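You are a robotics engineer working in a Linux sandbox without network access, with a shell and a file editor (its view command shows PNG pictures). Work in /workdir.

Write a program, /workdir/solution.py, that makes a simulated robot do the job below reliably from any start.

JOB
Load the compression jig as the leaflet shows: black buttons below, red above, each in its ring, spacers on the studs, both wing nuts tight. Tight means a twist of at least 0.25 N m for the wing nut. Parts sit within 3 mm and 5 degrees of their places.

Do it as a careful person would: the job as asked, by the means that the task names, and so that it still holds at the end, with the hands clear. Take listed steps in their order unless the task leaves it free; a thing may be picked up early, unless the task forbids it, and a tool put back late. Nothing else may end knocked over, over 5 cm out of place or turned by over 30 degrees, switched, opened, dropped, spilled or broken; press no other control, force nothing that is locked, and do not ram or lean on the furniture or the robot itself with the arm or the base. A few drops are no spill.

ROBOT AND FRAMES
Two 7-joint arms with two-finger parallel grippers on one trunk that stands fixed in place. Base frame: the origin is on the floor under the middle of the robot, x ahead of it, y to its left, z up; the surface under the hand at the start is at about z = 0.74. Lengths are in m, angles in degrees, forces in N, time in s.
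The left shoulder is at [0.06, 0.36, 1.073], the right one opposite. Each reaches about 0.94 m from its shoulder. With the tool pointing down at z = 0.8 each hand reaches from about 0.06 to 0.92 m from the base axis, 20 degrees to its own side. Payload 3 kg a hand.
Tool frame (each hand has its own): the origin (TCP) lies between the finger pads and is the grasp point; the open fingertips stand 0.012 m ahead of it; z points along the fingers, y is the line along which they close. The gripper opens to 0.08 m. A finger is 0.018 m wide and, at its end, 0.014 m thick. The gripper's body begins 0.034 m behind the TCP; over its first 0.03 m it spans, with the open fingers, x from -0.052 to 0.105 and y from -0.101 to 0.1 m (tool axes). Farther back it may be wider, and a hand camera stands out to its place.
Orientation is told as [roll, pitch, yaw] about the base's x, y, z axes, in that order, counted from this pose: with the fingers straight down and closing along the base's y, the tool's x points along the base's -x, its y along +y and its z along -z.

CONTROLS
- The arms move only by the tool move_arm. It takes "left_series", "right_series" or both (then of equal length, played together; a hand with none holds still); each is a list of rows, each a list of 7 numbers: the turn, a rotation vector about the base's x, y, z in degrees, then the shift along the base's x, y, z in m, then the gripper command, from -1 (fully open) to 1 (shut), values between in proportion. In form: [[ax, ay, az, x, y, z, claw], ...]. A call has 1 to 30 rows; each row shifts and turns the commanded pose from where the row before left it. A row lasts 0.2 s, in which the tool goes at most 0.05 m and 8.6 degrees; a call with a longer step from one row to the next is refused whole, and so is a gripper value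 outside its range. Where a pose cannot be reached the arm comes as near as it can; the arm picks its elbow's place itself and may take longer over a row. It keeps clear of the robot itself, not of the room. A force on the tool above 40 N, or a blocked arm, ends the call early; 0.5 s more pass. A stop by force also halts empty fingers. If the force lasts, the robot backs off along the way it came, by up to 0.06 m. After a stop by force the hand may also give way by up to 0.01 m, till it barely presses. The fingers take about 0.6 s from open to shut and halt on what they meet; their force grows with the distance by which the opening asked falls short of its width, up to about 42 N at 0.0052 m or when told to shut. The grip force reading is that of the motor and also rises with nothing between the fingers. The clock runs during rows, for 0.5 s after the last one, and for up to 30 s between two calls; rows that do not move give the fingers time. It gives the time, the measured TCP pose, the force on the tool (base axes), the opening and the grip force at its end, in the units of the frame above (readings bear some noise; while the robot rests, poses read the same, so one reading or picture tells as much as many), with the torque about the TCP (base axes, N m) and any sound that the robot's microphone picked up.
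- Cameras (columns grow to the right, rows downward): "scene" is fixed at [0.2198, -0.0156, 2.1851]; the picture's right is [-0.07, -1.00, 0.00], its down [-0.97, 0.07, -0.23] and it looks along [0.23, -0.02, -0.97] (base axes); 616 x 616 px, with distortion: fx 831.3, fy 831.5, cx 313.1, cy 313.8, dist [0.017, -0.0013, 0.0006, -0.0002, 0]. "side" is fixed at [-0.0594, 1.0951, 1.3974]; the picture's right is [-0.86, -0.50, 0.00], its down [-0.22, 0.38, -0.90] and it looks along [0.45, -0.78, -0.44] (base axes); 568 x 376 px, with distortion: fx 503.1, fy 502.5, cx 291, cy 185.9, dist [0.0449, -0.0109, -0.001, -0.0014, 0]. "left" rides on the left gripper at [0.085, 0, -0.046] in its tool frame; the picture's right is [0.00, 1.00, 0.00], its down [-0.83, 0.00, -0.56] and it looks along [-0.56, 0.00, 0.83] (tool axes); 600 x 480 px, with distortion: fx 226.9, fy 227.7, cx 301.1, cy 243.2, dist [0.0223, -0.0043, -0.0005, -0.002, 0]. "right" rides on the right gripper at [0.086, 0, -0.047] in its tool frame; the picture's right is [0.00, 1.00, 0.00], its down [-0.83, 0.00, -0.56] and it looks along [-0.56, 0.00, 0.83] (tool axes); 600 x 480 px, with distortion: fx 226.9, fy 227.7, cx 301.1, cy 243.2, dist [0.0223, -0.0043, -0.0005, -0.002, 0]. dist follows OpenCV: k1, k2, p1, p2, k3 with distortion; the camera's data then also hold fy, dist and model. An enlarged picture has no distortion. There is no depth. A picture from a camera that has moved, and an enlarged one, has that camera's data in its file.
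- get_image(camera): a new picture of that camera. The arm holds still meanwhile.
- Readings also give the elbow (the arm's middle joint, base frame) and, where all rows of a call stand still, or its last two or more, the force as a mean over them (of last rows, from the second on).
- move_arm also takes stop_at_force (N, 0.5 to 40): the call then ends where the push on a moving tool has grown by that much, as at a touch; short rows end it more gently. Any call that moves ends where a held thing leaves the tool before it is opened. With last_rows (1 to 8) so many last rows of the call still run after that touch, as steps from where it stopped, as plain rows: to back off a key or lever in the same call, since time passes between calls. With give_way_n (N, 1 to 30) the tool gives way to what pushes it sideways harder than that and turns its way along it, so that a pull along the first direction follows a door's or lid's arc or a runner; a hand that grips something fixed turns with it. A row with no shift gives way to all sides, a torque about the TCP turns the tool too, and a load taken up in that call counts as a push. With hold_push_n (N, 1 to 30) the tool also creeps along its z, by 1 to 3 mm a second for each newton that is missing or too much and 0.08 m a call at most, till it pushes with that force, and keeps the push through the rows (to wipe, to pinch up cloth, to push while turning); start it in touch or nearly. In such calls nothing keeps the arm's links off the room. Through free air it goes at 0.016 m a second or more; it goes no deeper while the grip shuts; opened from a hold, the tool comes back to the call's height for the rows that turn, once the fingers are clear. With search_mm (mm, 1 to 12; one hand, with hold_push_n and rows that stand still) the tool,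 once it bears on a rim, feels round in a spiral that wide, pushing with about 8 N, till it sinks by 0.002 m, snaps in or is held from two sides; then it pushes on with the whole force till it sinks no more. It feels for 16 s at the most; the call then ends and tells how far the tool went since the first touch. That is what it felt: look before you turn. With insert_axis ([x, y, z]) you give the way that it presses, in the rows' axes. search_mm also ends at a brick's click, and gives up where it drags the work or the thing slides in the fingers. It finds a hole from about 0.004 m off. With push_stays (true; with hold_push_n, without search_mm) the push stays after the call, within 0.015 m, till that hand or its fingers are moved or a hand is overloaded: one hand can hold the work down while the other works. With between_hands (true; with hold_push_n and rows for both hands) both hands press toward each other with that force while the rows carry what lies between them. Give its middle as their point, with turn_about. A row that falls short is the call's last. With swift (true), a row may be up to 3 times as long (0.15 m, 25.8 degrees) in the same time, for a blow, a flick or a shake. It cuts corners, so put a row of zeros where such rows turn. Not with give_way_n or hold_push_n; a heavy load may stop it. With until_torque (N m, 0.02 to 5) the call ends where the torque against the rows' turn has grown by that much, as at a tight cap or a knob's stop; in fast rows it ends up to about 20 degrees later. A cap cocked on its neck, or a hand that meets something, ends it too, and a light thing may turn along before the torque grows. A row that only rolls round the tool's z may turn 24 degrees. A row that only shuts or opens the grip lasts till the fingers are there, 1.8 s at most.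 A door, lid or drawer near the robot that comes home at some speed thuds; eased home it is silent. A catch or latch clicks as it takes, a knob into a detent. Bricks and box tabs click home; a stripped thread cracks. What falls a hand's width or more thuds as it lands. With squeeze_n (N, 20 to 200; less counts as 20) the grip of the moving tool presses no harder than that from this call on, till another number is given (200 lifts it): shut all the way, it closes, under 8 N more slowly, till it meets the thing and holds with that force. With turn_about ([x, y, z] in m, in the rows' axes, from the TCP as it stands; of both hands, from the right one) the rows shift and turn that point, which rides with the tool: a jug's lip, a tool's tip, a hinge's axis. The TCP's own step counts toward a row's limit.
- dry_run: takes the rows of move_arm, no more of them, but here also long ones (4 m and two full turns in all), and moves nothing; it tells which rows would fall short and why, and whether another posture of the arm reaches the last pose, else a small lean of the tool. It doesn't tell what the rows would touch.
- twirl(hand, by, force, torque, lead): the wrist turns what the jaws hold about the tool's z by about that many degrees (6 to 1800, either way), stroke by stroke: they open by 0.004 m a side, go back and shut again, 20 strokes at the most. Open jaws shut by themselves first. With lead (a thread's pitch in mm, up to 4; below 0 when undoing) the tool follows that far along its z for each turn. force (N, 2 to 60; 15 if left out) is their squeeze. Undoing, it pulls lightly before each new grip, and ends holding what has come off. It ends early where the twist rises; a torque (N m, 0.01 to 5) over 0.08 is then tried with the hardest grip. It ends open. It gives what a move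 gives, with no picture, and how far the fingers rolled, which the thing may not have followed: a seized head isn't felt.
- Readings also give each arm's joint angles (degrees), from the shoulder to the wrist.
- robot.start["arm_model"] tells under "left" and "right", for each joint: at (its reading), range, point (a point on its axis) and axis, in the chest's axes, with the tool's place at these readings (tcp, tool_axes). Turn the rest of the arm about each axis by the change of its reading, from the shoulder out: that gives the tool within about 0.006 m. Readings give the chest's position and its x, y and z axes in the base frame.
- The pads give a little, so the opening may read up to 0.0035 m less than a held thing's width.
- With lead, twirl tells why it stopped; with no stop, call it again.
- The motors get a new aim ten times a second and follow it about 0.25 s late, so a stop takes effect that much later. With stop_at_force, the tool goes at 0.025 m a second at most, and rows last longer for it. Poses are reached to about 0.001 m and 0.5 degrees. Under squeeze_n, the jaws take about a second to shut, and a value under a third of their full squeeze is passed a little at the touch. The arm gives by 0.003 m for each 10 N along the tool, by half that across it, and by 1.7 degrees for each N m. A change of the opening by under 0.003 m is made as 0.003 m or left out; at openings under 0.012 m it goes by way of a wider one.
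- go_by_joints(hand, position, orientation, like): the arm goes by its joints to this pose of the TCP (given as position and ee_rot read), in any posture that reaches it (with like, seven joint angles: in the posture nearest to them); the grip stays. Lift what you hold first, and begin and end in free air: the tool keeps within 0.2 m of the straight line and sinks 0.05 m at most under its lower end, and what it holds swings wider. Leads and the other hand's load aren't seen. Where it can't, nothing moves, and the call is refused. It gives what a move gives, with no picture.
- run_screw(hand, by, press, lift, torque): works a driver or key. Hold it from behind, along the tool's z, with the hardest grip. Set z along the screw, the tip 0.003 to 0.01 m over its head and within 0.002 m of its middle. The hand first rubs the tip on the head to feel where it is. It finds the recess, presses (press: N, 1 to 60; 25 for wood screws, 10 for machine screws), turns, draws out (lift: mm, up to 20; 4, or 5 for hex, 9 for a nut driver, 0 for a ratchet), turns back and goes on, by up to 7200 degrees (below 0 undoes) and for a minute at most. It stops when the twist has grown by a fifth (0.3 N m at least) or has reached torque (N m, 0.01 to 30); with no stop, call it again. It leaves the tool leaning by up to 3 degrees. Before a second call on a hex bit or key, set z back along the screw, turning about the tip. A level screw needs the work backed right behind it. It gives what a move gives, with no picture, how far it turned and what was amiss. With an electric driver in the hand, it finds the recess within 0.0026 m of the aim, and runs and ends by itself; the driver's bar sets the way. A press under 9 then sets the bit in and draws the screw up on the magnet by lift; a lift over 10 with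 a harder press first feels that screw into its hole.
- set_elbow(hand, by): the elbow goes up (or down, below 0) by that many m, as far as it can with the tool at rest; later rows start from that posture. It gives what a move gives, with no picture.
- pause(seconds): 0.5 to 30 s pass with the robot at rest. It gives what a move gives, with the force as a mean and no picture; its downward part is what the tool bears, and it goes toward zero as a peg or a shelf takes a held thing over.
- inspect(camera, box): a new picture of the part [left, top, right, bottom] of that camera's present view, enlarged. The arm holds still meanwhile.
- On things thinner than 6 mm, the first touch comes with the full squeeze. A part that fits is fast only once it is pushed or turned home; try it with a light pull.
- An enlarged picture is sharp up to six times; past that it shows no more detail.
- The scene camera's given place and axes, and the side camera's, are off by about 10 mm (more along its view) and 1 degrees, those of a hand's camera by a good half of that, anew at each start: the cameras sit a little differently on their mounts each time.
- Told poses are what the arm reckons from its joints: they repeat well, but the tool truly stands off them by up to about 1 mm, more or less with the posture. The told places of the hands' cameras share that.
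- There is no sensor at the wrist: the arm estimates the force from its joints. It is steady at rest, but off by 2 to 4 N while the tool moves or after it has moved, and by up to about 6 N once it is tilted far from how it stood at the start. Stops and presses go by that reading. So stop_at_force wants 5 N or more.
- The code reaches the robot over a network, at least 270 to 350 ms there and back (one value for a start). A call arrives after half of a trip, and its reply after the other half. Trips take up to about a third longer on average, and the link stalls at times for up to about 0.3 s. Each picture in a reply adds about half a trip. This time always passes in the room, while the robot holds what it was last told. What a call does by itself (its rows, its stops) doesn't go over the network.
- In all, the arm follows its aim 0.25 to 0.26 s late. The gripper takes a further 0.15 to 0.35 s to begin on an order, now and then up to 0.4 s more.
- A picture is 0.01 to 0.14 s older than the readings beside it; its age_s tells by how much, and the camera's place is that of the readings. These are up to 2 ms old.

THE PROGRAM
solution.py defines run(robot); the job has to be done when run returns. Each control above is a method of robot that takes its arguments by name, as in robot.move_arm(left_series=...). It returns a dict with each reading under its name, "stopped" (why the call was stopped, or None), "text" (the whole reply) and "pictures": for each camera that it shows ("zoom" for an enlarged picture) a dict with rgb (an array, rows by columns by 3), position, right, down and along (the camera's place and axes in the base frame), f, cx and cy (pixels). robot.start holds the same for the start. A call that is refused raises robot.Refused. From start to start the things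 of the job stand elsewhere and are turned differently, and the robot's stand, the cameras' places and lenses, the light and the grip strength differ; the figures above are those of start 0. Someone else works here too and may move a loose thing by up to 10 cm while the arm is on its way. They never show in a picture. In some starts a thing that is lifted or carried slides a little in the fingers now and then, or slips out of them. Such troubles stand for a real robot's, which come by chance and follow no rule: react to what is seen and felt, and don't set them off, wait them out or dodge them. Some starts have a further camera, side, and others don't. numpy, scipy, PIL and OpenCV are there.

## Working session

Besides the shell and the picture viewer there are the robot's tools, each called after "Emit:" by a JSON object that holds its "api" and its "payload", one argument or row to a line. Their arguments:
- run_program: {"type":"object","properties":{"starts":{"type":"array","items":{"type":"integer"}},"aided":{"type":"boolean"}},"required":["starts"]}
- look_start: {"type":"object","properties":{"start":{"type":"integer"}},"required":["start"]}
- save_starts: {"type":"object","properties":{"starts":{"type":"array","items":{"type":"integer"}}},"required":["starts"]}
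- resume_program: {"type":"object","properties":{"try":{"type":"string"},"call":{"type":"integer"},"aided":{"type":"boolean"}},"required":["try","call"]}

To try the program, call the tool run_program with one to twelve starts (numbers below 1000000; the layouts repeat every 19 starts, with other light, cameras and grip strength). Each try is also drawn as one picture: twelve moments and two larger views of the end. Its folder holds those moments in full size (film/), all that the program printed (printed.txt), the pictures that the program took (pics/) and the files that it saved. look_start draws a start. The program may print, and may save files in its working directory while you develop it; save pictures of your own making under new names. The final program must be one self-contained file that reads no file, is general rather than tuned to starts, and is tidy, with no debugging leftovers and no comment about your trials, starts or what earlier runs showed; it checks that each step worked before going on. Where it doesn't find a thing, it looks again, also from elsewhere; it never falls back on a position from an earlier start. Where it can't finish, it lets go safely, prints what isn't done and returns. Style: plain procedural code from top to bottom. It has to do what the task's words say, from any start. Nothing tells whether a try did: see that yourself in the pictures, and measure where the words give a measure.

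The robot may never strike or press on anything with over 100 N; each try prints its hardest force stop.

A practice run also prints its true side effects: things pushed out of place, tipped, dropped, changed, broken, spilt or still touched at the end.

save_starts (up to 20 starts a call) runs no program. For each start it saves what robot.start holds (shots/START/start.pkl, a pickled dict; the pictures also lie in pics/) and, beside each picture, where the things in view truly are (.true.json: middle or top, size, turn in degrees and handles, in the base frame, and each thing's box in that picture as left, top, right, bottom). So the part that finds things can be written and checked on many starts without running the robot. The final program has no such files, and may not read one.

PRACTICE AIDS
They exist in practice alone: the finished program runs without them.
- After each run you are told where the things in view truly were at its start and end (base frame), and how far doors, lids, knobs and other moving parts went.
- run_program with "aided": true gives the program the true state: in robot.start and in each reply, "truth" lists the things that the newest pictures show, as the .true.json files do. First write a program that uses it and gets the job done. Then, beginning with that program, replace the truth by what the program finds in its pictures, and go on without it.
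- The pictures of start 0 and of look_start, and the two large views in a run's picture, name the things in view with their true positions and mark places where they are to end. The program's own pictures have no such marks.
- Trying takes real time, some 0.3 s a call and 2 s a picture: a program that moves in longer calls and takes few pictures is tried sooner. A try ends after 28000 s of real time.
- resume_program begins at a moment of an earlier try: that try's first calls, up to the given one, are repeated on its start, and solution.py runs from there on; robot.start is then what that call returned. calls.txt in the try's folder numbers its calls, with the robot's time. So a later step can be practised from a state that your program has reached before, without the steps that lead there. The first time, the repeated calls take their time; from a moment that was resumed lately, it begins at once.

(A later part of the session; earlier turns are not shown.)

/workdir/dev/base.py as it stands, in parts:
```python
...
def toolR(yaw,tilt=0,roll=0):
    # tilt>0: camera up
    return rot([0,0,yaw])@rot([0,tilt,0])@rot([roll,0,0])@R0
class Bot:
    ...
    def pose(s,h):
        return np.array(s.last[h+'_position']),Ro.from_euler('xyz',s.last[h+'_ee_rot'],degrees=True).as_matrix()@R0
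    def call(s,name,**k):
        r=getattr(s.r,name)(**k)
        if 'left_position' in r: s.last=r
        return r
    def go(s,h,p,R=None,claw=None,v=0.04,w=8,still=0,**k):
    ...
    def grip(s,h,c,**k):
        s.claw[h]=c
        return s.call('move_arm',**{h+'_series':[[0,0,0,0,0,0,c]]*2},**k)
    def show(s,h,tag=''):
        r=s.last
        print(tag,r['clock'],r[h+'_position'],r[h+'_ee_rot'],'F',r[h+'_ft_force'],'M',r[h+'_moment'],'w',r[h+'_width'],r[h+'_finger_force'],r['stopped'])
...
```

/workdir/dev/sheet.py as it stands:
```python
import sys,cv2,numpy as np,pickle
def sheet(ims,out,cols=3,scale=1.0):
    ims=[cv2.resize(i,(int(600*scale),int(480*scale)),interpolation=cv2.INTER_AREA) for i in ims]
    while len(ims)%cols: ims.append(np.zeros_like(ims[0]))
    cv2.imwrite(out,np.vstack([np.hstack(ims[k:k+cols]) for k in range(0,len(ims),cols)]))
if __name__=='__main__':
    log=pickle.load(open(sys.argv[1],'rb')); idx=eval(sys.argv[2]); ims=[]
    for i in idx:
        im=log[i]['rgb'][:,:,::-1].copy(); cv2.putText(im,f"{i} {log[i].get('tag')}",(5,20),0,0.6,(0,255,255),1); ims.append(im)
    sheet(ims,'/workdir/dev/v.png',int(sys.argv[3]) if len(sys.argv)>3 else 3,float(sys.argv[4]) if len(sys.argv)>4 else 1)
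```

Emit:
{"api": "run_program", "payload": {
  "starts": [0],
  "aided": true
}}

```text
start 0: the program ran to its end; ended at 315 s after 186 calls; force stops 0; side effects: none; picture: runs/004_start0/film.png
truly, at the start (base frame, m): compression jig middle [0.568, 0.0, 0.776], turned -90.0 degrees; spacer ring middle [0.652, 0.491, 0.745], turned -90.0 degrees; spacer ring middle [0.471, 0.454, 0.745], turned 112.0 degrees; rubber button middle [0.476, -0.139, 0.746], turned 69.0 degrees; rubber button middle [0.443, 0.035, 0.746], turned 162.0 degrees; rubber button middle [0.564, -0.408, 0.746], turned -111.0 degrees; middle plate middle [0.554, 0.252, 0.758], turned -108.0 degrees; spacer ring middle [0.436, 0.317, 0.745], turned -177.0 degrees; spacer ring middle [0.698, 0.102, 0.745], turned -150.0 degrees; rubber button middle [0.705, 0.053, 0.746], turned 174.0 degrees; rubber button middle [0.624, -0.404, 0.746], turned 157.0 degrees; rubber button middle [0.653, -0.019, 0.746], turned 79.0 degrees; top plate middle [0.63, 0.228, 0.758], turned -108.0 degrees; wing nut middle [0.481, -0.205, 0.75], turned -50.0 degrees; wing nut middle [0.655, -0.102, 0.75], turned 50.0 degrees; plate rest middle [0.592, 0.24, 0.747], turned -108.0 degrees
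truly, at the end (base frame, m): compression jig middle [0.568, 0.0, 0.776], turned -90.0 degrees; spacer ring middle [0.568, 0.067, 0.782], turned -90.0 degrees; spacer ring middle [0.568, -0.068, 0.763], turned 123.0 degrees; rubber button middle [0.568, 0.0, 0.764], turned 69.0 degrees; rubber button middle [0.359, 0.063, 0.746], turned 177.0 degrees; rubber button middle [0.568, -0.036, 0.764], turned -111.0 degrees; middle plate middle [0.569, 0.0, 0.774], turned -90.0 degrees; spacer ring middle [0.569, 0.067, 0.763], turned -177.0 degrees; spacer ring middle [0.568, -0.067, 0.783], turned -107.0 degrees; rubber button middle [0.569, 0.036, 0.784], turned -141.0 degrees; rubber button middle [0.569, -0.035, 0.785], turned -113.0 degrees; rubber button middle [0.626, -0.012, 0.746], turned 108.0 degrees; top plate middle [0.568, 0.0, 0.795], turned -90.0 degrees; wing nut middle [0.481, -0.205, 0.75], turned -50.0 degrees; wing nut middle [0.655, -0.102, 0.75], turned 50.0 degrees; plate rest middle [0.592, 0.24, 0.747], turned -108.0 degrees
035, 0.7929] [0.2, -0.1, 90.1] F [-0.3, 0.2, 2.5] M [0.14, -0.02, -0.02] w 0.0412 0.1 None
    compression jig [0.568, 0.0, 0.776] -90.0 0 [0.74, 0.813]
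    spacer ring [0.568, 0.067, 0.782] -90.0 0 [0.778, 0.787]
    spacer ring [0.568, -0.068, 0.763] 123.0 0 [0.758, 0.767]
    rubber button [0.568, 0.0, 0.764] 69.0 0 [0.758, 0.77]
    rubber button [0.568, -0.036, 0.764] -111.0 0 [0.758, 0.771]
    middle plate [0.569, 0.0, 0.774] -90.0 0 [0.77, 0.779]
    spacer ring [0.569, 0.067, 0.763] -177.0 0 [0.758, 0.767]
    spacer ring [0.567, -0.067, 0.783] -106.0 0 [0.779, 0.788]
    rubber button [0.568, 0.036, 0.784] -141.0 0 [0.778, 0.791]
    rubber button [0.568, -0.035, 0.785] -113.0 0 [0.778, 0.791]
down 294.1 [0.6296, 0.227, 0.7614] [0.5, -0.3, -107.9] F [0.6, -0.5, -0.5] M [0.03, 0.28, -0.13] w 0.0636 0.1 None
grip 296.3 [0.6301, 0.2272, 0.7615] [0.5, -0.2, -108.2] F [0.9, -0.5, -0.9] M [0.0, 0.14, -0.24] w 0.0478 42.3 None
lifted 298.4 [0.6299, 0.2277, 0.86] [-0.2, 0.0, -108.1] F [-0.4, -0.8, -4.2] M [0.06, 0.19, -0.24] w 0.0478 41.8 None
  fine tp [ 0.1 -1.6  0.1] [0.0, 0.1, -89.9]
  fine tp [ 0.2 -0.8 -0.6] [0.0, 0.1, -89.8]
hover 305.5 [0.5687, -0.0008, 0.8264] [0.0, 0.1, -89.8] F [0.7, -1.2, -5.1] M [-0.13, 0.3, -0.3] w 0.0478 41.9 None
STOPPED stopped in row 3 (left hand): the force on the tool changed by as much as was asked; the commanded pose now lies on the row's line, as far along as the tool got
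in 307.6 [0.5685, 0.0, 0.82] [0.0, -0.4, -90.4] F [-1.1, -0.8, -4.5] M [-0.02, -0.12, -0.16] w 0.0478 41.9 stopped in row 3 (left hand): the force on the tool changed by as much as was asked; the commanded pose now lies on the row's line, as far along as the tool got
open 309.3 [0.5686, 0.0001, 0.8205] [0.0, -0.4, -90.4] F [-1.4, -0.9, 0.6] M [-0.02, -0.06, -0.07] w 0.0598 0.1 None
    compression jig [0.568, 0.0, 0.776] -90.0 0 [0.74, 0.813]
    spacer ring [0.568, 0.067, 0.782] -90.0 1 [0.777, 0.787]
    spacer ring [0.568, -0.068, 0.763] 123.0 0 [0.758, 0.767]
    rubber button [0.568, 0.0, 0.764] 69.0 0 [0.758, 0.77]
    rubber button [0.568, -0.036, 0.764] -111.0 0 [0.758, 0.771]
    middle plate [0.569, 0.0, 0.774] -90.0 1 [0.769, 0.779]
    spacer ring [0.569, 0.067, 0.763] -177.0 0 [0.758, 0.767]
    spacer ring [0.568, -0.067, 0.783] -107.0 1 [0.779, 0.788]
    rubber button [0.569, 0.036, 0.784] -141.0 1 [0.777, 0.79]
    rubber button [0.569, -0.035, 0.785] -113.0 1 [0.778, 0.791]
    top plate [0.568, 0.0, 0.795] -90.0 1 [0.79, 0.799]
```

```bash
cd /workdir; grep -v "^    " runs/004_start0/printed.txt | sed 's/stopped in row.*as was asked.*/STOPF/' | cut -c1-150 | head -120;  python3 dev/sheet.py runs/004_start0/log.pkl "[0,1,2,6,7,8,9,10,15,16,17,20,24,25,26,33,34,35]" 6 0.52
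```

```text
[{'name': 'compression jig', 'centre': [0.568, 0.0, 0.776], 'size': [0.18, 0.07, 0.073], 'yaw': -90.0, 'tilt': 0, 'foot_top_z': [0.74, 0.813]}, {'name
down 8.4 [0.436, 0.3171, 0.7536] [0.0, -0.1, -0.1] F [-0.1, -0.4, 0.4] M [0.01, -0.05, -0.04] w 0.038 0.1 None
grip 10.0 [0.436, 0.3171, 0.7536] [0.0, -0.1, -0.1] F [-0.1, -0.4, 0.3] M [0.0, -0.05, -0.04] w 0.0209 42.1 None
lifted 12.2 [0.4358, 0.3167, 0.8608] [0.0, -0.1, -0.1] F [0.4, -1.1, -2.2] M [0.06, 0.15, -0.21] w 0.0209 42.0 None
  fine sp [ 0.  -0.5 -0.4] [0.0, -0.1, 0.4]
  fine sp [0.3 0.5 0.7] [0.1, 0.4, -0.1]
hover 18.2 [0.5688, 0.067, 0.8377] [0.1, 0.4, -0.1] F [-0.2, -2.2, -0.7] M [0.27, -0.07, -0.21] w 0.0209 42.1 None
in 23.0 [0.5688, 0.067, 0.7801] [0.1, 0.0, -0.1] F [-0.1, -1.6, 0.0] M [0.23, 0.09, -0.24] w 0.0209 41.7 None
open 24.7 [0.5688, 0.0671, 0.7802] [-0.4, 0.0, -0.1] F [0.5, -1.9, 0.2] M [0.22, 0.11, -0.17] w 0.0339 0.0 None
down 33.5 [0.4708, 0.4536, 0.7543] [-0.3, 0.3, 0.0] F [-0.1, -1.2, -0.7] M [0.18, 0.08, -0.14] w 0.038 0.1 None
grip 35.2 [0.4707, 0.4537, 0.7541] [-0.3, 0.3, 0.0] F [0.0, -1.1, -0.8] M [0.17, 0.08, -0.14] w 0.0205 41.9 None
lifted 37.3 [0.4716, 0.4542, 0.8599] [0.3, -0.1, 0.0] F [0.1, -1.3, -1.4] M [0.06, 0.17, -0.08] w 0.0205 41.5 None
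  fine sp [ 0.2 -0.1 -0.5] [-0.1, 0.1, 0.2]
  fine sp [ 0.2 -0.1 -0.3] [-0.1, 0.1, 0.2]
hover 45.1 [0.5687, -0.0681, 0.8367] [-0.1, 0.1, 0.2] F [-0.5, -1.6, 0.0] M [0.17, 0.08, -0.18] w 0.0205 42.3 None
STOPPED STOPF
in 47.7 [0.5689, -0.0678, 0.8253] [-0.1, 0.1, 0.2] F [-0.6, -1.0, -0.7] M [0.09, 0.05, -0.19] w 0.0205 41.7 STOPF
open 49.2 [0.569, -0.0679, 0.8253] [-0.1, 0.1, 0.2] F [-0.4, -1.2, -0.7] M [0.08, 0.04, -0.2] w 0.0335 0.1 None
down 61.9 [0.4757, -0.1393, 0.7542] [-0.1, -0.1, 90.1] F [-0.3, 0.2, 1.1] M [0.05, -0.08, 0.07] w 0.045 0.0 None
grip 64.2 [0.4757, -0.1393, 0.7543] [-0.1, -0.1, 90.1] F [-0.4, 0.4, 1.1] M [0.03, -0.09, 0.09] w 0.0263 41.6 None
lifted 66.3 [0.4759, -0.1392, 0.8601] [-0.1, -0.1, 90.1] F [-0.3, 0.1, -2.4] M [0.07, -0.05, -0.03] w 0.0263 41.8 None
  fine bt [ 0.1  0.  -0.2] [-0.2, 0.1, 90.0]
  fine bt [ 0.1 -0.1 -0.2] [-0.1, 0.1, 90.0]
hover 72.0 [0.5686, -0.0001, 0.7948] [-0.1, 0.1, 90.0] F [-0.7, -0.6, 0.2] M [0.24, 0.02, 0.04] w 0.0263 41.6 None
in 75.0 [0.5686, -0.0003, 0.7728] [0.4, 0.0, 90.0] F [-0.2, -0.1, 1.4] M [0.15, -0.22, 0.18] w 0.0263 42.0 None
open 76.8 [0.5686, -0.0003, 0.7729] [0.4, 0.0, 90.0] F [-0.3, -0.1, 1.5] M [0.15, -0.24, 0.17] w 0.0412 0.0 None
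down 84.4 [0.4433, 0.0344, 0.7551] [0.1, -0.1, 90.0] F [-0.1, -0.7, 1.5] M [0.18, 0.13, 0.01] w 0.0452 0.0 None
grip 86.1 [0.4433, 0.0346, 0.7551] [0.1, -0.1, 90.0] F [-0.2, -0.6, 1.4] M [0.17, 0.12, 0.01] w 0.0 32.7 None
lifted 88.2 [0.4428, 0.0346, 0.8602] [0.1, -0.1, 90.0] F [-0.5, 1.7, -1.0] M [-0.13, -0.14, 0.19] w 0.0 32.7 None
  fine bt [0.2 0.1 0. ] [-0.1, 0.0, 90.0]
  fine bt [0.1 0.1 0.2] [-0.1, 0.0, 90.0]
hover 93.5 [0.5686, 0.0351, 0.7952] [-0.1, 0.0, 90.0] F [0.4, -0.2, 1.3] M [0.12, 0.11, 0.15] w 0.0 32.2 None
in 96.5 [0.5686, 0.0353, 0.7723] [-0.1, 0.0, 90.0] F [-1.1, 0.1, 2.9] M [0.06, -0.11, -0.03] w 0.0 32.1 None
open 98.2 [0.5686, 0.0353, 0.7723] [-0.1, 0.0, 90.0] F [-1.1, 0.3, 3.0] M [0.04, -0.12, -0.05] w 0.041 0.1 None
down 107.3 [0.5649, -0.4077, 0.7544] [0.1, 0.0, 89.7] F [0.5, 0.1, 1.5] M [0.13, 0.06, 0.23] w 0.045 0.0 None
grip 109.0 [0.5649, -0.4077, 0.7545] [0.1, 0.0, 89.8] F [0.6, 0.2, 1.5] M [0.13, 0.07, 0.23] w 0.0263 41.9 None
lifted 111.2 [0.5634, -0.4084, 0.8605] [-0.1, 0.1, 89.8] F [-0.5, -0.6, -0.1] M [0.25, -0.2, 0.19] w 0.0263 41.8 None
  fine bt [ 0.7 -0.8  0.6] [-0.1, 0.0, 90.2]
  fine bt [-0.3  0.1 -0.1] [-0.1, 0.0, 90.2]
hover 117.8 [0.5682, -0.0349, 0.7949] [-0.1, 0.0, 90.2] F [-0.7, -0.1, 2.1] M [0.08, -0.09, -0.06] w 0.0263 42.1 None
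in 120.9 [0.5685, -0.0354, 0.7733] [0.2, 0.0, 89.9] F [-1.2, 0.9, 2.2] M [-0.05, -0.1, -0.05] w 0.0263 41.9 None
open 122.4 [0.5685, -0.0354, 0.7734] [0.2, 0.0, 89.9] F [-1.2, 0.9, 2.3] M [-0.05, -0.09, -0.05] w 0.0412 0.2 None
down 135.3 [0.5542, 0.2524, 0.7616] [-0.1, -0.1, -108.3] F [-0.1, -0.6, -0.1] M [0.16, 0.01, -0.18] w 0.0636 0.1 None
grip 137.7 [0.5539, 0.2525, 0.7617] [-0.1, -0.1, -108.3] F [0.2, -0.7, -0.2] M [0.15, 0.04, -0.18] w 0.0478 42.1 None
lifted 139.8 [0.5536, 0.2523, 0.8598] [-0.1, 0.0, -107.7] F [0.7, -0.6, -5.4] M [-0.11, 0.14, -0.23] w 0.0478 42.0 None
  fine mp [ 0.2 -0.1 -0.6] [-0.1, 0.1, -89.7]
  fine mp [ 0.3  0.  -0.1] [-0.1, 0.1, -90.2]
hover 145.8 [0.5688, 0.0, 0.8269] [-0.1, 0.1, -90.2] F [0.3, -0.8, -4.2] M [0.01, 0.18, -0.17] w 0.0478 42.0 None
in 150.2 [0.5679, -0.0, 0.7805] [0.1, 0.0, -90.0] F [-0.3, -0.6, -5.2] M [0.13, -0.07, -0.16] w 0.0478 42.2 None
open 151.6 [0.568, -0.0, 0.7806] [0.1, 0.0, -90.0] F [0.1, -0.6, -0.4] M [0.06, -0.01, -0.21] w 0.0599 0.1 None
down 162.7 [0.6517, 0.4913, 0.7539] [0.0, 0.1, 0.0] F [-0.4, -1.5, -0.6] M [0.12, -0.04, -0.11] w 0.038 0.1 None
grip 164.3 [0.6517, 0.4913, 0.7537] [0.0, 0.1, 0.0] F [-0.4, -1.4, -0.6] M [0.12, -0.04, -0.11] w 0.0211 41.9 None
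lifted 166.4 [0.6515, 0.4908, 0.86] [0.0, 0.1, 0.0] F [0.0, -0.6, 0.4] M [0.01, 0.15, -0.15] w 0.0211 42.0 None
  fine sp [ 0.4  0.8 -0.1] [0.3, -0.1, 0.0]
  fine sp [ 0.2 -0.3 -0.4] [-0.2, -0.1, -0.1]
hover 173.4 [0.5687, 0.0682, 0.8366] [-0.2, -0.1, -0.1] F [-1.2, -1.3, -1.4] M [0.09, 0.11, -0.1] w 0.0211 41.7 None
in 177.5 [0.5682, 0.0672, 0.7934] [-0.2, 0.0, -0.1] F [-3.0, -2.8, 1.6] M [0.13, -0.17, -0.14] w 0.0211 41.8 None
open 179.2 [0.5681, 0.0684, 0.7933] [0.3, 0.0, -0.1] F [-0.6, -1.7, 0.9] M [0.16, -0.07, -0.04] w 0.0341 0.0 None
down 186.9 [0.6977, 0.1022, 0.7539] [0.1, 0.0, -45.0] F [0.7, -1.2, 1.4] M [0.08, 0.2, -0.06] w 0.038 0.1 None
grip 188.7 [0.6976, 0.1023, 0.7539] [-0.3, -0.3, -45.0] F [0.9, -0.6, 1.2] M [0.06, 0.23, -0.1] w 0.0205 43.0 None
lifted 190.8 [0.6977, 0.1024, 0.86] [0.1, 0.0, -45.0] F [0.3, -0.5, -0.9] M [0.04, 0.07, -0.1] w 0.0205 42.3 None
  fine sp [-0.1 -0.5 -0.3] [0.0, 0.1, 0.6]
  fine sp [-0.1 -0.5 -0.3] [0.0, 0.1, 0.1]
hover 196.4 [0.5684, -0.067, 0.8367] [0.0, 0.1, 0.1] F [0.5, -1.0, -0.5] M [0.04, 0.02, -0.14] w 0.0205 42.0 None
STOPPED STOPF
in 198.8 [0.5677, -0.067, 0.8251] [0.0, 0.1, 0.1] F [1.0, 0.1, 0.8] M [-0.19, 0.22, -0.21] w 0.0205 41.7 STOPF
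open 200.5 [0.5687, -0.0675, 0.8247] [0.0, 0.1, 0.1] F [0.7, -0.6, 0.5] M [-0.11, 0.21, -0.25] w 0.0335 0.0 None
down 215.4 [0.6527, -0.0186, 0.755] [0.0, -0.1, 0.1] F [-0.9, 1.6, 0.0] M [-0.14, -0.14, 0.25] w 0.0452 0.0 None
grip 217.7 [0.6527, -0.0186, 0.755] [0.0, -0.1, 0.1] F [-0.9, 1.7, 0.0] M [-0.14, -0.15, 0.24] w 0.0263 41.8 None
lifted 219.8 [0.653, -0.0194, 0.8601] [0.1, 0.2, 0.1] F [0.6, -0.8, -0.5] M [0.16, 0.0, 0.06] w 0.0263 41.7 None
STOPPED stopped in row 6 (right hand): the held thing left the tool; the commanded pose is now the measured one
  fine bt [0.4 0.4 0.2] [-0.1, 0.0, 89.8]
  fine bt [0.4 0.5 0.1] [-0.1, 0.1, 90.2]
hover 226.5 [0.5689, 0.0005, 0.8151] [-0.1, 0.1, 90.2] F [0.6, -0.4, -0.4] M [0.24, -0.08, 0.06] w 0.0 30.0 None
in 229.5 [0.5679, -0.0005, 0.7929] [0.3, 0.0, 90.2] F [-1.0, 1.2, 1.3] M [0.04, -0.24, 0.12] w 0.0 29.5 None
open 231.2 [0.5679, -0.0005, 0.793] [0.3, 0.0, 90.2] F [-1.1, 1.3, 1.3] M [0.04, -0.24, 0.11] w 0.041 0.1 None
down 239.2 [0.7051, 0.0526, 0.7548] [-0.1, 0.2, 45.1] F [0.1, -0.3, 0.1] M [0.26, -0.2, 0.15] w 0.045 0.1 None
grip 241.6 [0.7051, 0.0526, 0.7549] [-0.1, 0.1, 45.1] F [0.1, -0.2, 0.2] M [0.27, -0.2, 0.15] w 0.0263 41.7 None
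lifted 244.4 [0.7054, 0.053, 0.8609] [0.2, -0.1, 45.0] F [-1.2, 1.9, -0.3] M [-0.13, -0.34, 0.11] w 0.0264 41.6 None
  fine bt [ 0.6 -0.2  0. ] [0.1, 0.0, 89.8]
  fine bt [-0.4  0.   0.1] [0.1, 0.0, 90.3]
hover 250.4 [0.5681, 0.035, 0.8151] [0.1, 0.0, 90.3] F [-1.7, 2.2, -0.8] M [0.04, -0.24, 0.1] w 0.0263 41.6 None
in 253.4 [0.5689, 0.0353, 0.7927] [0.2, 0.0, 89.8] F [-1.6, 0.7, 0.6] M [0.11, -0.17, 0.13] w 0.0263 41.6 None
open 255.1 [0.5689, 0.0354, 0.7928] [0.2, 0.0, 89.8] F [-1.6, 0.7, 0.7] M [0.11, -0.18, 0.13] w 0.0413 0.0 None
down 263.9 [0.6237, -0.4045, 0.7543] [-0.1, 0.0, 0.0] F [0.6, -0.7, 1.5] M [0.18, 0.11, 0.19] w 0.0452 0.1 None
grip 265.8 [0.6237, -0.4044, 0.7544] [-0.1, -0.1, 0.0] F [0.6, -0.6, 1.5] M [0.2, 0.11, 0.2] w 0.0263 41.9 None
lifted 268.1 [0.6237, -0.4034, 0.8599] [-0.1, 0.2, 0.0] F [-1.3, 0.8, 0.9] M [-0.03, -0.29, 0.16] w 0.0263 42.1 None
  fine bt [-0.5 -0.1  0.1] [0.2, -0.1, 90.1]
  fine bt [-0.4 -0.2  0.2] [-0.3, 0.0, 90.1]
hover 275.3 [0.5681, -0.0352, 0.8152] [-0.3, 0.0, 90.1] F [0.8, -1.3, 2.0] M [0.2, 0.02, 0.11] w 0.0263 42.5 None
in 278.3 [0.569, -0.035, 0.7928] [0.2, -0.1, 90.1] F [-0.3, 0.2, 2.3] M [0.13, -0.03, -0.01] w 0.0263 42.2 None
open 279.8 [0.569, -0.035, 0.7929] [0.2, -0.1, 90.1] F [-0.3, 0.2, 2.5] M [0.14, -0.02, -0.02] w 0.0412 0.1 None
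down 294.1 [0.6296, 0.227, 0.7614] [0.5, -0.3, -107.9] F [0.6, -0.5, -0.5] M [0.03, 0.28, -0.13] w 0.0636 0.1 None
grip 296.3 [0.6301, 0.2272, 0.7615] [0.5, -0.2, -108.2] F [0.9, -0.5, -0.9] M [0.0, 0.14, -0.24] w 0.0478 42.3 None
lifted 298.4 [0.6299, 0.2277, 0.86] [-0.2, 0.0, -108.1] F [-0.4, -0.8, -4.2] M [0.06, 0.19, -0.24] w 0.0478 41.8 None
  fine tp [ 0.1 -1.6  0.1] [0.0, 0.1, -89.9]
  fine tp [ 0.2 -0.8 -0.6] [0.0, 0.1, -89.8]
hover 305.5 [0.5687, -0.0008, 0.8264] [0.0, 0.1, -89.8] F [0.7, -1.2, -5.1] M [-0.13, 0.3, -0.3] w 0.0478 41.9 None
STOPPED STOPF
in 307.6 [0.5685, 0.0, 0.82] [0.0, -0.4, -90.4] F [-1.1, -0.8, -4.5] M [-0.02, -0.12, -0.16] w 0.0478 41.9 STOPF
open 309.3 [0.5686, 0.0001, 0.8205] [0.0, -0.4, -90.4] F [-1.4, -0.9, 0.6] M [-0.02, -0.06, -0.07] w 0.0598 0.1 None
```

View /workdir/dev/v.png

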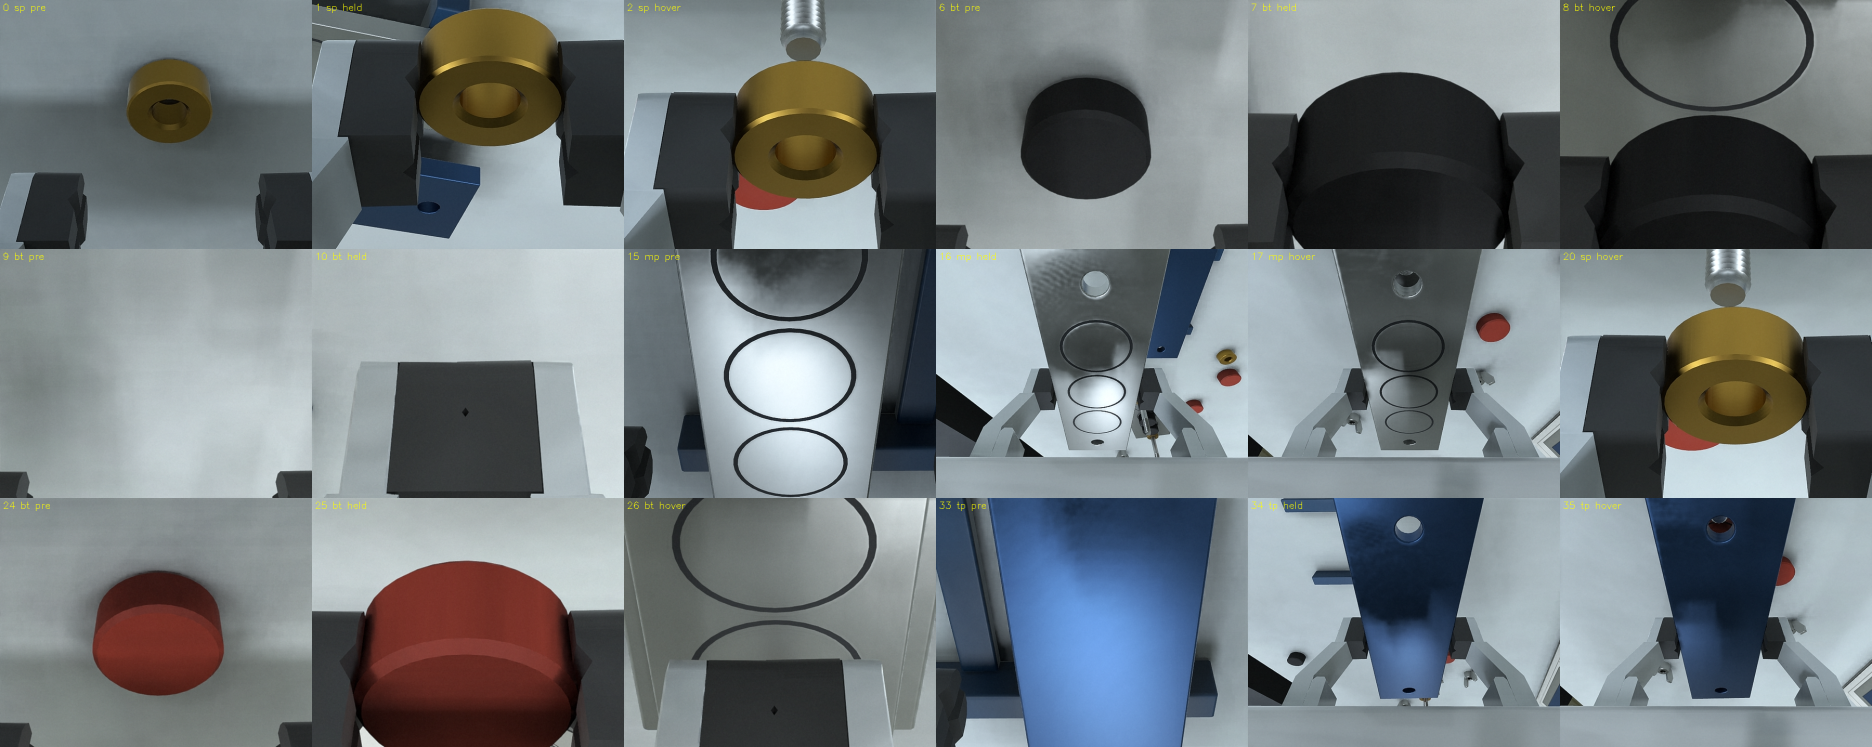

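```bash
cd /workdir
cat > dev/e3.py <<'E'
def run(robot):
    b=Bot(robot); T=0.74
    def cl(w): return 1-w/0.04
    def truth(cam='scene'):
        r=b.call('get_image',camera=cam)
        for t in r['truth']:
            c=t['centre']
            if abs(c[0]-0.568)<0.04 and abs(c[1])<0.1: print('   ',t['name'],c,t['yaw'],t['tilt'],t['foot_top_z'])
    def pick(h,xy,z,yaw,w,name):
        R=toolR(yaw)
        while True:
            b.go(h,[*xy,0.87],R,cl(w+0.016))
            r=b.call('get_image',camera=h)
            t=min((t for t in r['truth'] if t['name']==name and t['centre'][2]<0.76),key=lambda t:np.hypot(*(np.array(t['centre'][:2])-xy)))
            if np.hypot(*(np.array(t['centre'][:2])-xy))>0.003: print('moved at 0.87',xy,t); xy=t['centre'][:2]; continue
            b.go(h,[*xy,z],R,v=0.02,still=1)
            b.grip(h,1); b.show(h,'grip'); 
            if b.last[h+'_width']>0.01: break
        b.go(h,[*xy,0.86],R,v=0.03)
    def place(h,xy,z0,z1,yaw,w):
        R=toolR(yaw)
        r=b.go(h,[*xy,0.86],R)
        if b.last[h+'_width']<0.01 or r['stopped']: return False
        b.go(h,[*xy,z0],R,still=2)
        b.go(h,[*xy,z1],R,v=0.004,still=2,stop_at_force=15); b.show(h,'in')
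        b.grip(h,cl(w+0.012)); b.go(h,[*xy,0.87],R); return True
    def job(h,name,xy,z,yaw,w,to,z0,z1,yaw2):
        while True:
            pick(h,xy,z,yaw,w,name)
            if place(h,to,z0,z1,yaw2,w): return
            p=b.pose(h)[0]; b.go(h,p+[0,0,0.1],claw=-1,still=5); r=b.call('get_image',camera=h)
            t=min((t for t in r['truth'] if t['name']==name and t['centre'][2]<0.76),key=lambda t:np.hypot(*(np.array(t['centre'][:2])-p[:2])))
            print('dropped at',p,t); xy=t['centre'][:2]
    b.go('right',[0.4,-0.5,1.0])
    SA,SB=[0.5683,0.0667],[0.5683,-0.0667]; S='spacer ring'; B='rubber button'
    job('left',S,[0.436,0.317],T+0.014,0,0.022,SA,T+0.097,T+0.041,0)
    job('left',S,[0.471,0.454],T+0.014,0,0.022,SB,T+0.097,T+0.041,0)
    b.go('left',[0.45,0.45,1.0])
    for xy,y in (([0.476,-0.139],0),([0.443,0.035],0.035),([0.564,-0.408],-0.035)):
        job('right',B,xy,T+0.015,90,0.029,[0.5685,y],T+0.055,T+0.0325,90)
    b.go('right',[0.4,-0.5,1.0])
    job('left','middle plate',[0.554,0.252],T+0.022,-108,0.048,[0.5683,0],T+0.087,T+0.039,-90)
    job('left',S,[0.652,0.491],T+0.014,0,0.022,SA,T+0.097,T+0.053,0)
    job('left',S,[0.698,0.102],T+0.014,-45,0.022,SB,T+0.097,T+0.053,0)
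    b.go('left',[0.45,0.45,1.0])
    for xy,y in (([0.653,-0.019],0),([0.705,0.053],0.035),([0.624,-0.404],-0.035)):
        job('right',B,xy,T+0.015,0 if y<0.01 else 45,0.029,[0.5685,y],T+0.075,T+0.053,90)
    b.go('right',[0.4,-0.5,1.0])
    job('left','top plate',[0.630,0.228],T+0.022,-108,0.048,[0.5683,0],T+0.087,T+0.059,-90)
    b.go('left',[0.45,0.45,1.0]); truth()
E
cat dev/base.py dev/e3.py > solution.py
```

```text
(no output)
```

Emit:
{"api": "run_program", "payload": {
  "starts": [0],
  "aided": true
}}

```text
start 0: the program crashed; ended at 171 s after 83 calls; force stops 0; side effects: none; picture: runs/005_start0/film.png
truly, at the start (base frame, m): compression jig middle [0.568, 0.0, 0.776], turned -90.0 degrees; spacer ring middle [0.652, 0.491, 0.745], turned -90.0 degrees; spacer ring middle [0.471, 0.454, 0.745], turned 112.0 degrees; rubber button middle [0.476, -0.139, 0.746], turned 69.0 degrees; rubber button middle [0.443, 0.035, 0.746], turned 162.0 degrees; rubber button middle [0.564, -0.408, 0.746], turned -111.0 degrees; middle plate middle [0.554, 0.252, 0.758], turned -108.0 degrees; spacer ring middle [0.436, 0.317, 0.745], turned -177.0 degrees; spacer ring middle [0.698, 0.102, 0.745], turned -150.0 degrees; rubber button middle [0.705, 0.053, 0.746], turned 174.0 degrees; rubber button middle [0.624, -0.404, 0.746], turned 157.0 degrees; rubber button middle [0.653, -0.019, 0.746], turned 79.0 degrees; top plate middle [0.63, 0.228, 0.758], turned -108.0 degrees; wing nut middle [0.481, -0.205, 0.75], turned -50.0 degrees; wing nut middle [0.655, -0.102, 0.75], turned 50.0 degrees; plate rest middle [0.592, 0.24, 0.747], turned -108.0 degrees
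truly, at the end (base frame, m): compression jig middle [0.568, 0.0, 0.776], turned -90.0 degrees; spacer ring middle [0.568, 0.067, 0.783], turned -90.0 degrees; spacer ring middle [0.544, -0.016, 0.763], turned 116.0 degrees; rubber button middle [0.569, 0.001, 0.764], turned 70.0 degrees; rubber button middle [0.569, 0.035, 0.764], turned 162.0 degrees; rubber button middle [0.569, -0.036, 0.764], turned -111.0 degrees; middle plate middle [0.569, 0.0, 0.774], turned -90.0 degrees; spacer ring middle [0.568, 0.067, 0.763], turned -177.0 degrees; spacer ring middle [0.568, -0.067, 0.763], turned -150.0 degrees; rubber button middle [0.705, 0.053, 0.746], turned 174.0 degrees; rubber button middle [0.624, -0.404, 0.746], turned 157.0 degrees; rubber button middle [0.653, -0.019, 0.746], turned 79.0 degrees; top plate middle [0.63, 0.228, 0.758], turned -108.0 degrees; wing nut middle [0.481, -0.205, 0.75], turned -50.0 degrees; wing nut middle [0.655, -0.102, 0.75], turned 50.0 degrees; plate rest middle [0.592, 0.24, 0.747], turned -108.0 degrees
0.022, 0.022, 0.009], 'yaw': -150.0, 'tilt': 0, 'foot_top_z': [0.74, 0.749]}
grip 45.4 [0.6979, 0.1018, 0.7538] [0.5, 0.3, 0.3] F [1.6, -1.4, -0.2] M [0.15, 0.14, -0.15] w 0.0211 41.9 None
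in 55.2 [0.5676, -0.0672, 0.781] [-0.1, 0.2, 0.0] F [0.7, -0.5, 0.7] M [-0.1, 0.19, -0.24] w 0.0211 41.7 None
grip 70.3 [0.4757, -0.1395, 0.755] [0.0, -0.2, 89.8] F [-0.8, -0.1, 2.2] M [0.12, -0.13, 0.12] w 0.0263 41.6 None
in 78.3 [0.5699, 0.0005, 0.7797] [0.4, 0.3, 90.1] F [-3.4, -3.3, 14.1] M [0.16, 0.14, 0.19] w 0.0263 42.4 None
grip 88.7 [0.4431, 0.0352, 0.7554] [0.4, -0.3, 90.3] F [-0.7, -1.4, 0.9] M [0.16, -0.06, 0.04] w 0.0263 41.9 None
in 96.3 [0.5689, 0.0347, 0.7732] [0.2, 0.1, 90.0] F [0.0, -0.8, 5.0] M [0.15, -0.13, -0.01] w 0.0263 41.6 None
grip 108.0 [0.5643, -0.4073, 0.7552] [0.0, 0.1, 90.1] F [-2.8, -2.3, 1.7] M [0.44, -0.21, 0.04] w 0.0263 41.9 None
STOPPED stopped in row 7 (right hand): the force on the tool changed by as much as was asked; the commanded pose now lies on the row's line, as far along as the tool got
in 116.8 [0.5697, -0.0344, 0.7798] [0.2, -0.3, 90.2] F [-1.8, -1.1, 1.4] M [0.03, -0.14, -0.07] w 0.0263 41.8 stopped in row 7 (right hand): the force on the tool changed by as much as was asked; the commanded pose now lies on the row's line, as far along as the tool got
grip 133.0 [0.5537, 0.252, 0.7618] [0.1, -0.1, -108.0] F [0.0, 0.2, 0.7] M [-0.08, 0.07, -0.16] w 0.0478 41.7 None
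in 142.7 [0.5685, 0.0003, 0.7827] [0.1, -0.2, -89.9] F [-2.4, 0.6, 3.6] M [0.08, 0.12, -0.11] w 0.0478 42.4 None
grip 155.1 [0.652, 0.49, 0.754] [0.1, -0.1, -0.5] F [-0.9, -1.4, 0.0] M [0.04, 0.0, -0.21] w 0.0211 42.5 None
in 165.0 [0.5679, 0.0669, 0.793] [-0.1, -0.2, 0.1] F [-0.5, -0.7, 0.7] M [0.02, -0.05, -0.14] w 0.0211 41.5 None
Traceback (most recent call last):
  File "solution.py", line 97, in run
    job('left',S,[0.698,0.102],T+0.014,-45,0.022,SB,T+0.097,T+0.053,0)
    ~~~^^^^^^^^^^^^^^^^^^^^^^^^^^^^^^^^^^^^^^^^^^^^^^^^^^^^^^^^^^^^^^^
  File "solution.py", line 82, in job
    pick(h,xy,z,yaw,w,name)
    ~~~~^^^^^^^^^^^^^^^^^^^
  File "solution.py", line 67, in pick
    t=min((t for t in r['truth'] if t['name']==name and t['centre'][2]<0.76),key=lambda t:np.hypot(*(np.array(t['centre'][:2])-xy)))
ValueError: min() iterable argument is empty
```

```bash
cd /workdir; head -12 runs/005_start0/printed.txt | cut -c1-260
```

```text
grip 9.4 [0.4365, 0.317, 0.7538] [0.0, -0.1, -0.1] F [-0.7, -0.3, -0.1] M [0.08, 0.04, -0.12] w 0.0209 42.2 None
in 19.4 [0.5685, 0.0671, 0.781] [0.0, -0.2, -0.1] F [0.3, -0.4, -0.3] M [-0.01, 0.16, -0.1] w 0.0209 42.2 None
grip 29.9 [0.4715, 0.4539, 0.7536] [0.2, -0.1, 0.1] F [-0.8, 0.0, -0.3] M [0.01, -0.03, -0.12] w 0.0207 42.1 None
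STOPPED stopped in row 14 (left hand): the held thing left the tool; the commanded pose is now the measured one
dropped at [ 0.568  -0.0672  0.8596] {'name': 'spacer ring', 'centre': [0.698, 0.102, 0.745], 'size': [0.022, 0.022, 0.009], 'yaw': -150.0, 'tilt': 0, 'foot_top_z': [0.74, 0.749]}
grip 45.4 [0.6979, 0.1018, 0.7538] [0.5, 0.3, 0.3] F [1.6, -1.4, -0.2] M [0.15, 0.14, -0.15] w 0.0211 41.9 None
in 55.2 [0.5676, -0.0672, 0.781] [-0.1, 0.2, 0.0] F [0.7, -0.5, 0.7] M [-0.1, 0.19, -0.24] w 0.0211 41.7 None
grip 70.3 [0.4757, -0.1395, 0.755] [0.0, -0.2, 89.8] F [-0.8, -0.1, 2.2] M [0.12, -0.13, 0.12] w 0.0263 41.6 None
in 78.3 [0.5699, 0.0005, 0.7797] [0.4, 0.3, 90.1] F [-3.4, -3.3, 14.1] M [0.16, 0.14, 0.19] w 0.0263 42.4 None
grip 88.7 [0.4431, 0.0352, 0.7554] [0.4, -0.3, 90.3] F [-0.7, -1.4, 0.9] M [0.16, -0.06, 0.04] w 0.0263 41.9 None
in 96.3 [0.5689, 0.0347, 0.7732] [0.2, 0.1, 90.0] F [0.0, -0.8, 5.0] M [0.15, -0.13, -0.01] w 0.0263 41.6 None
grip 108.0 [0.5643, -0.4073, 0.7552] [0.0, 0.1, 90.1] F [-2.8, -2.3, 1.7] M [0.44, -0.21, 0.04] w 0.0263 41.9 None
```

View /workdir/runs/005_start0/film.png

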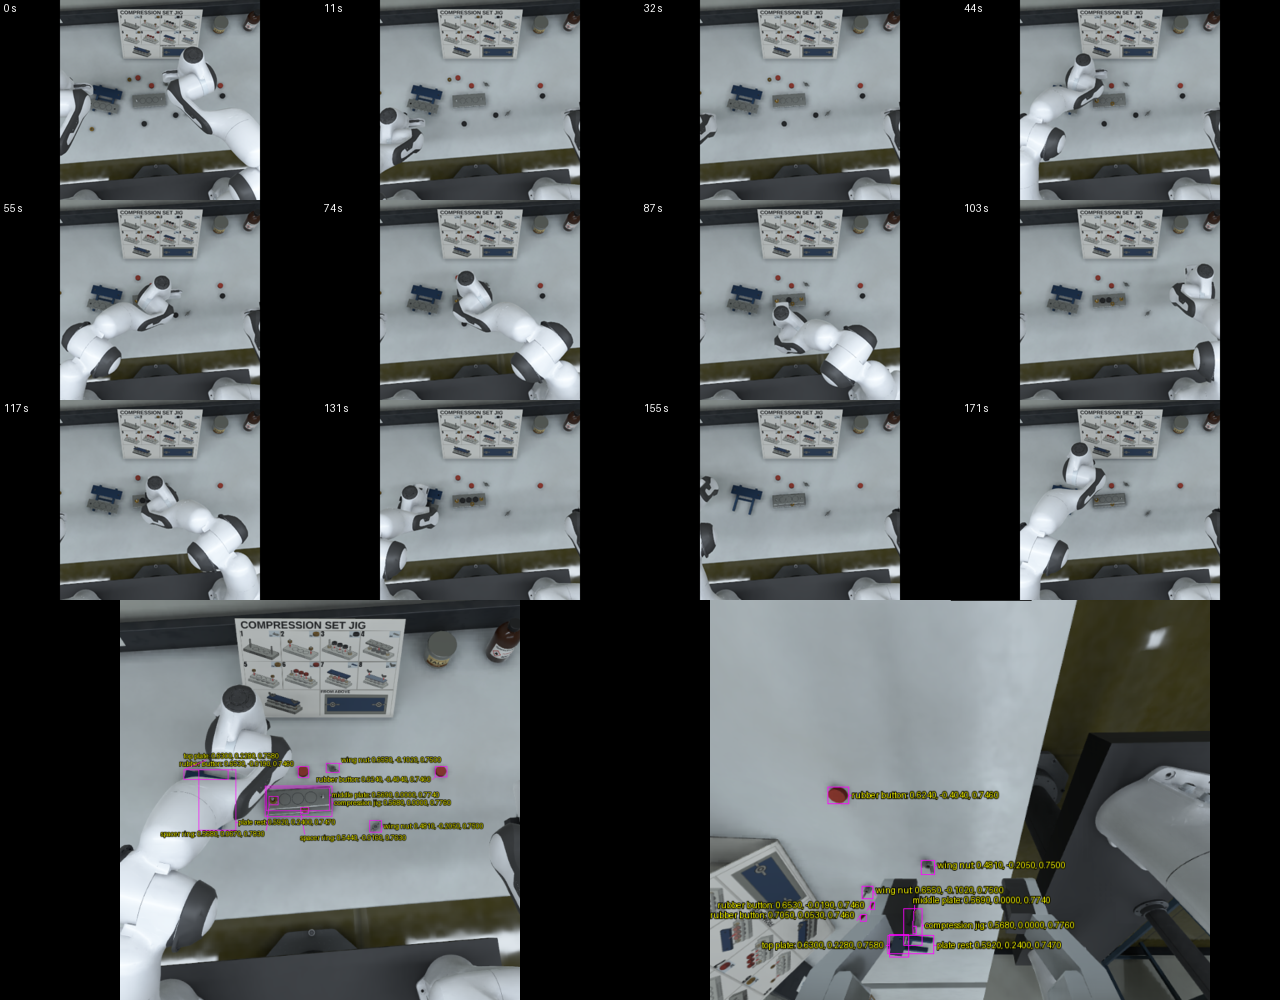

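```bash
cd /workdir
python3 - <<'E'
s=open('dev/e3.py').read()
s=s.replace("t['centre'][2]<0.76","(t['centre'][2]<0.76 or abs(t['centre'][0]-0.5685)>0.004)")
s=s.replace("            b.go(h,[*xy,z],R,v=0.02,still=1)","            b.go(h,[*xy,z+(t['foot_top_z'][0]-0.74 if w<0.04 else 0)],R,v=0.02,still=1)")
open('dev/e3.py','w').write(s)
E
cat dev/base.py dev/e3.py > solution.py
```

```text
(no output)
```

Emit:
{"api": "run_program", "payload": {
  "starts": [0],
  "aided": true
}}

```text
start 0: the program ran to its end; ended at 262 s after 127 calls; force stops 0; side effects: none; picture: runs/006_start0/film.png
truly, at the start (base frame, m): compression jig middle [0.568, 0.0, 0.776], turned -90.0 degrees; spacer ring middle [0.652, 0.491, 0.745], turned -90.0 degrees; spacer ring middle [0.471, 0.454, 0.745], turned 112.0 degrees; rubber button middle [0.476, -0.139, 0.746], turned 69.0 degrees; rubber button middle [0.443, 0.035, 0.746], turned 162.0 degrees; rubber button middle [0.564, -0.408, 0.746], turned -111.0 degrees; middle plate middle [0.554, 0.252, 0.758], turned -108.0 degrees; spacer ring middle [0.436, 0.317, 0.745], turned -177.0 degrees; spacer ring middle [0.698, 0.102, 0.745], turned -150.0 degrees; rubber button middle [0.705, 0.053, 0.746], turned 174.0 degrees; rubber button middle [0.624, -0.404, 0.746], turned 157.0 degrees; rubber button middle [0.653, -0.019, 0.746], turned 79.0 degrees; top plate middle [0.63, 0.228, 0.758], turned -108.0 degrees; wing nut middle [0.481, -0.205, 0.75], turned -50.0 degrees; wing nut middle [0.655, -0.102, 0.75], turned 50.0 degrees; plate rest middle [0.592, 0.24, 0.747], turned -108.0 degrees
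truly, at the end (base frame, m): compression jig middle [0.568, 0.0, 0.776], turned -90.0 degrees; spacer ring middle [0.569, 0.067, 0.783], turned -90.0 degrees; spacer ring middle [0.568, -0.067, 0.763], turned 110.0 degrees; rubber button middle [0.568, 0.0, 0.764], turned 69.0 degrees; rubber button middle [0.568, 0.035, 0.764], turned 162.0 degrees; rubber button middle [0.569, -0.036, 0.764], turned -111.0 degrees; middle plate middle [0.569, 0.0, 0.774], turned -90.0 degrees; spacer ring middle [0.568, 0.067, 0.763], turned -177.0 degrees; spacer ring middle [0.569, -0.067, 0.783], turned -107.0 degrees; rubber button middle [0.57, 0.036, 0.785], turned -141.0 degrees; rubber button middle [0.568, -0.035, 0.785], turned -113.0 degrees; rubber button middle [0.568, 0.0, 0.785], turned 169.0 degrees; top plate middle [0.569, 0.0, 0.795], turned -90.0 degrees; wing nut middle [0.481, -0.205, 0.75], turned -50.0 degrees; wing nut middle [0.655, -0.102, 0.75], turned 50.0 degrees; plate rest middle [0.592, 0.24, 0.747], turned -108.0 degrees
one
grip 139.8 [0.6518, 0.4907, 0.754] [0.4, 0.0, -0.1] F [0.0, 0.0, -1.0] M [-0.13, 0.08, -0.23] w 0.0211 41.6 None
in 149.9 [0.5685, 0.0669, 0.7933] [-0.1, 0.1, 0.0] F [-0.5, -0.4, -0.1] M [0.0, -0.02, -0.2] w 0.0211 41.3 None
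grip 159.6 [0.6979, 0.1019, 0.7545] [0.1, -0.1, -44.9] F [-0.8, -0.5, -0.7] M [0.06, -0.06, -0.14] w 0.0205 42.2 None
STOPPED stopped in row 6 (left hand): the force on the tool changed by as much as was asked; the commanded pose now lies on the row's line, as far along as the tool got
in 167.3 [0.5685, -0.0676, 0.8259] [-0.1, 0.3, 0.2] F [0.2, -1.4, -0.3] M [0.14, 0.02, -0.26] w 0.0205 41.6 stopped in row 6 (left hand): the force on the tool changed by as much as was asked; the commanded pose now lies on the row's line, as far along as the tool got
grip 184.0 [0.6526, -0.018, 0.7545] [0.0, -0.1, -0.1] F [-0.9, -0.2, 0.6] M [0.16, -0.36, 0.22] w 0.0263 41.2 None
in 193.3 [0.5685, 0.0002, 0.7936] [-0.3, -0.1, 90.1] F [-0.7, 0.2, 1.8] M [0.21, -0.09, 0.23] w 0.0263 41.8 None
grip 203.4 [0.7051, 0.0524, 0.7555] [-0.5, -0.2, 45.3] F [-1.8, 1.0, -0.2] M [0.05, -0.24, 0.18] w 0.0265 42.1 None
in 211.4 [0.5696, 0.0351, 0.7938] [-0.2, 0.2, 90.0] F [-1.5, 0.0, 3.2] M [0.19, -0.16, 0.22] w 0.0264 41.3 None
grip 222.4 [0.6235, -0.4042, 0.7551] [-0.1, 0.1, 0.2] F [0.1, 1.1, -1.1] M [-0.09, 0.01, 0.07] w 0.0263 41.8 None
in 231.7 [0.5688, -0.0348, 0.793] [-0.2, 0.2, 90.0] F [-0.2, -0.3, 0.1] M [0.08, -0.04, 0.16] w 0.0263 42.2 None
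grip 247.0 [0.6302, 0.2276, 0.762] [0.1, 0.1, -107.9] F [0.3, -1.4, 0.5] M [-0.04, 0.02, -0.16] w 0.0478 42.3 None
in 255.3 [0.5682, -0.0002, 0.7993] [-0.1, -0.2, -90.3] F [-0.2, -0.9, -3.9] M [-0.01, 0.02, -0.3] w 0.0478 41.7 None
    compression jig [0.568, 0.0, 0.776] -90.0 0 [0.74, 0.813]
    spacer ring [0.569, 0.067, 0.783] -90.0 0 [0.778, 0.788]
    spacer ring [0.568, -0.067, 0.763] 110.0 0 [0.758, 0.767]
    rubber button [0.568, 0.0, 0.764] 69.0 0 [0.758, 0.77]
    rubber button [0.568, 0.035, 0.764] 162.0 0 [0.758, 0.77]
    rubber button [0.569, -0.036, 0.764] -111.0 0 [0.758, 0.77]
    middle plate [0.569, 0.0, 0.774] -90.0 0 [0.77, 0.778]
    spacer ring [0.568, 0.067, 0.763] -177.0 0 [0.758, 0.767]
    spacer ring [0.569, -0.067, 0.783] -107.0 0 [0.778, 0.788]
    rubber button [0.57, 0.036, 0.785] -141.0 0 [0.778, 0.791]
    rubber button [0.568, -0.035, 0.785] -113.0 0 [0.778, 0.791]
    rubber button [0.568, 0.0, 0.785] 169.0 0 [0.778, 0.791]
    top plate [0.569, 0.0, 0.795] -90.0 0 [0.791, 0.799]
```

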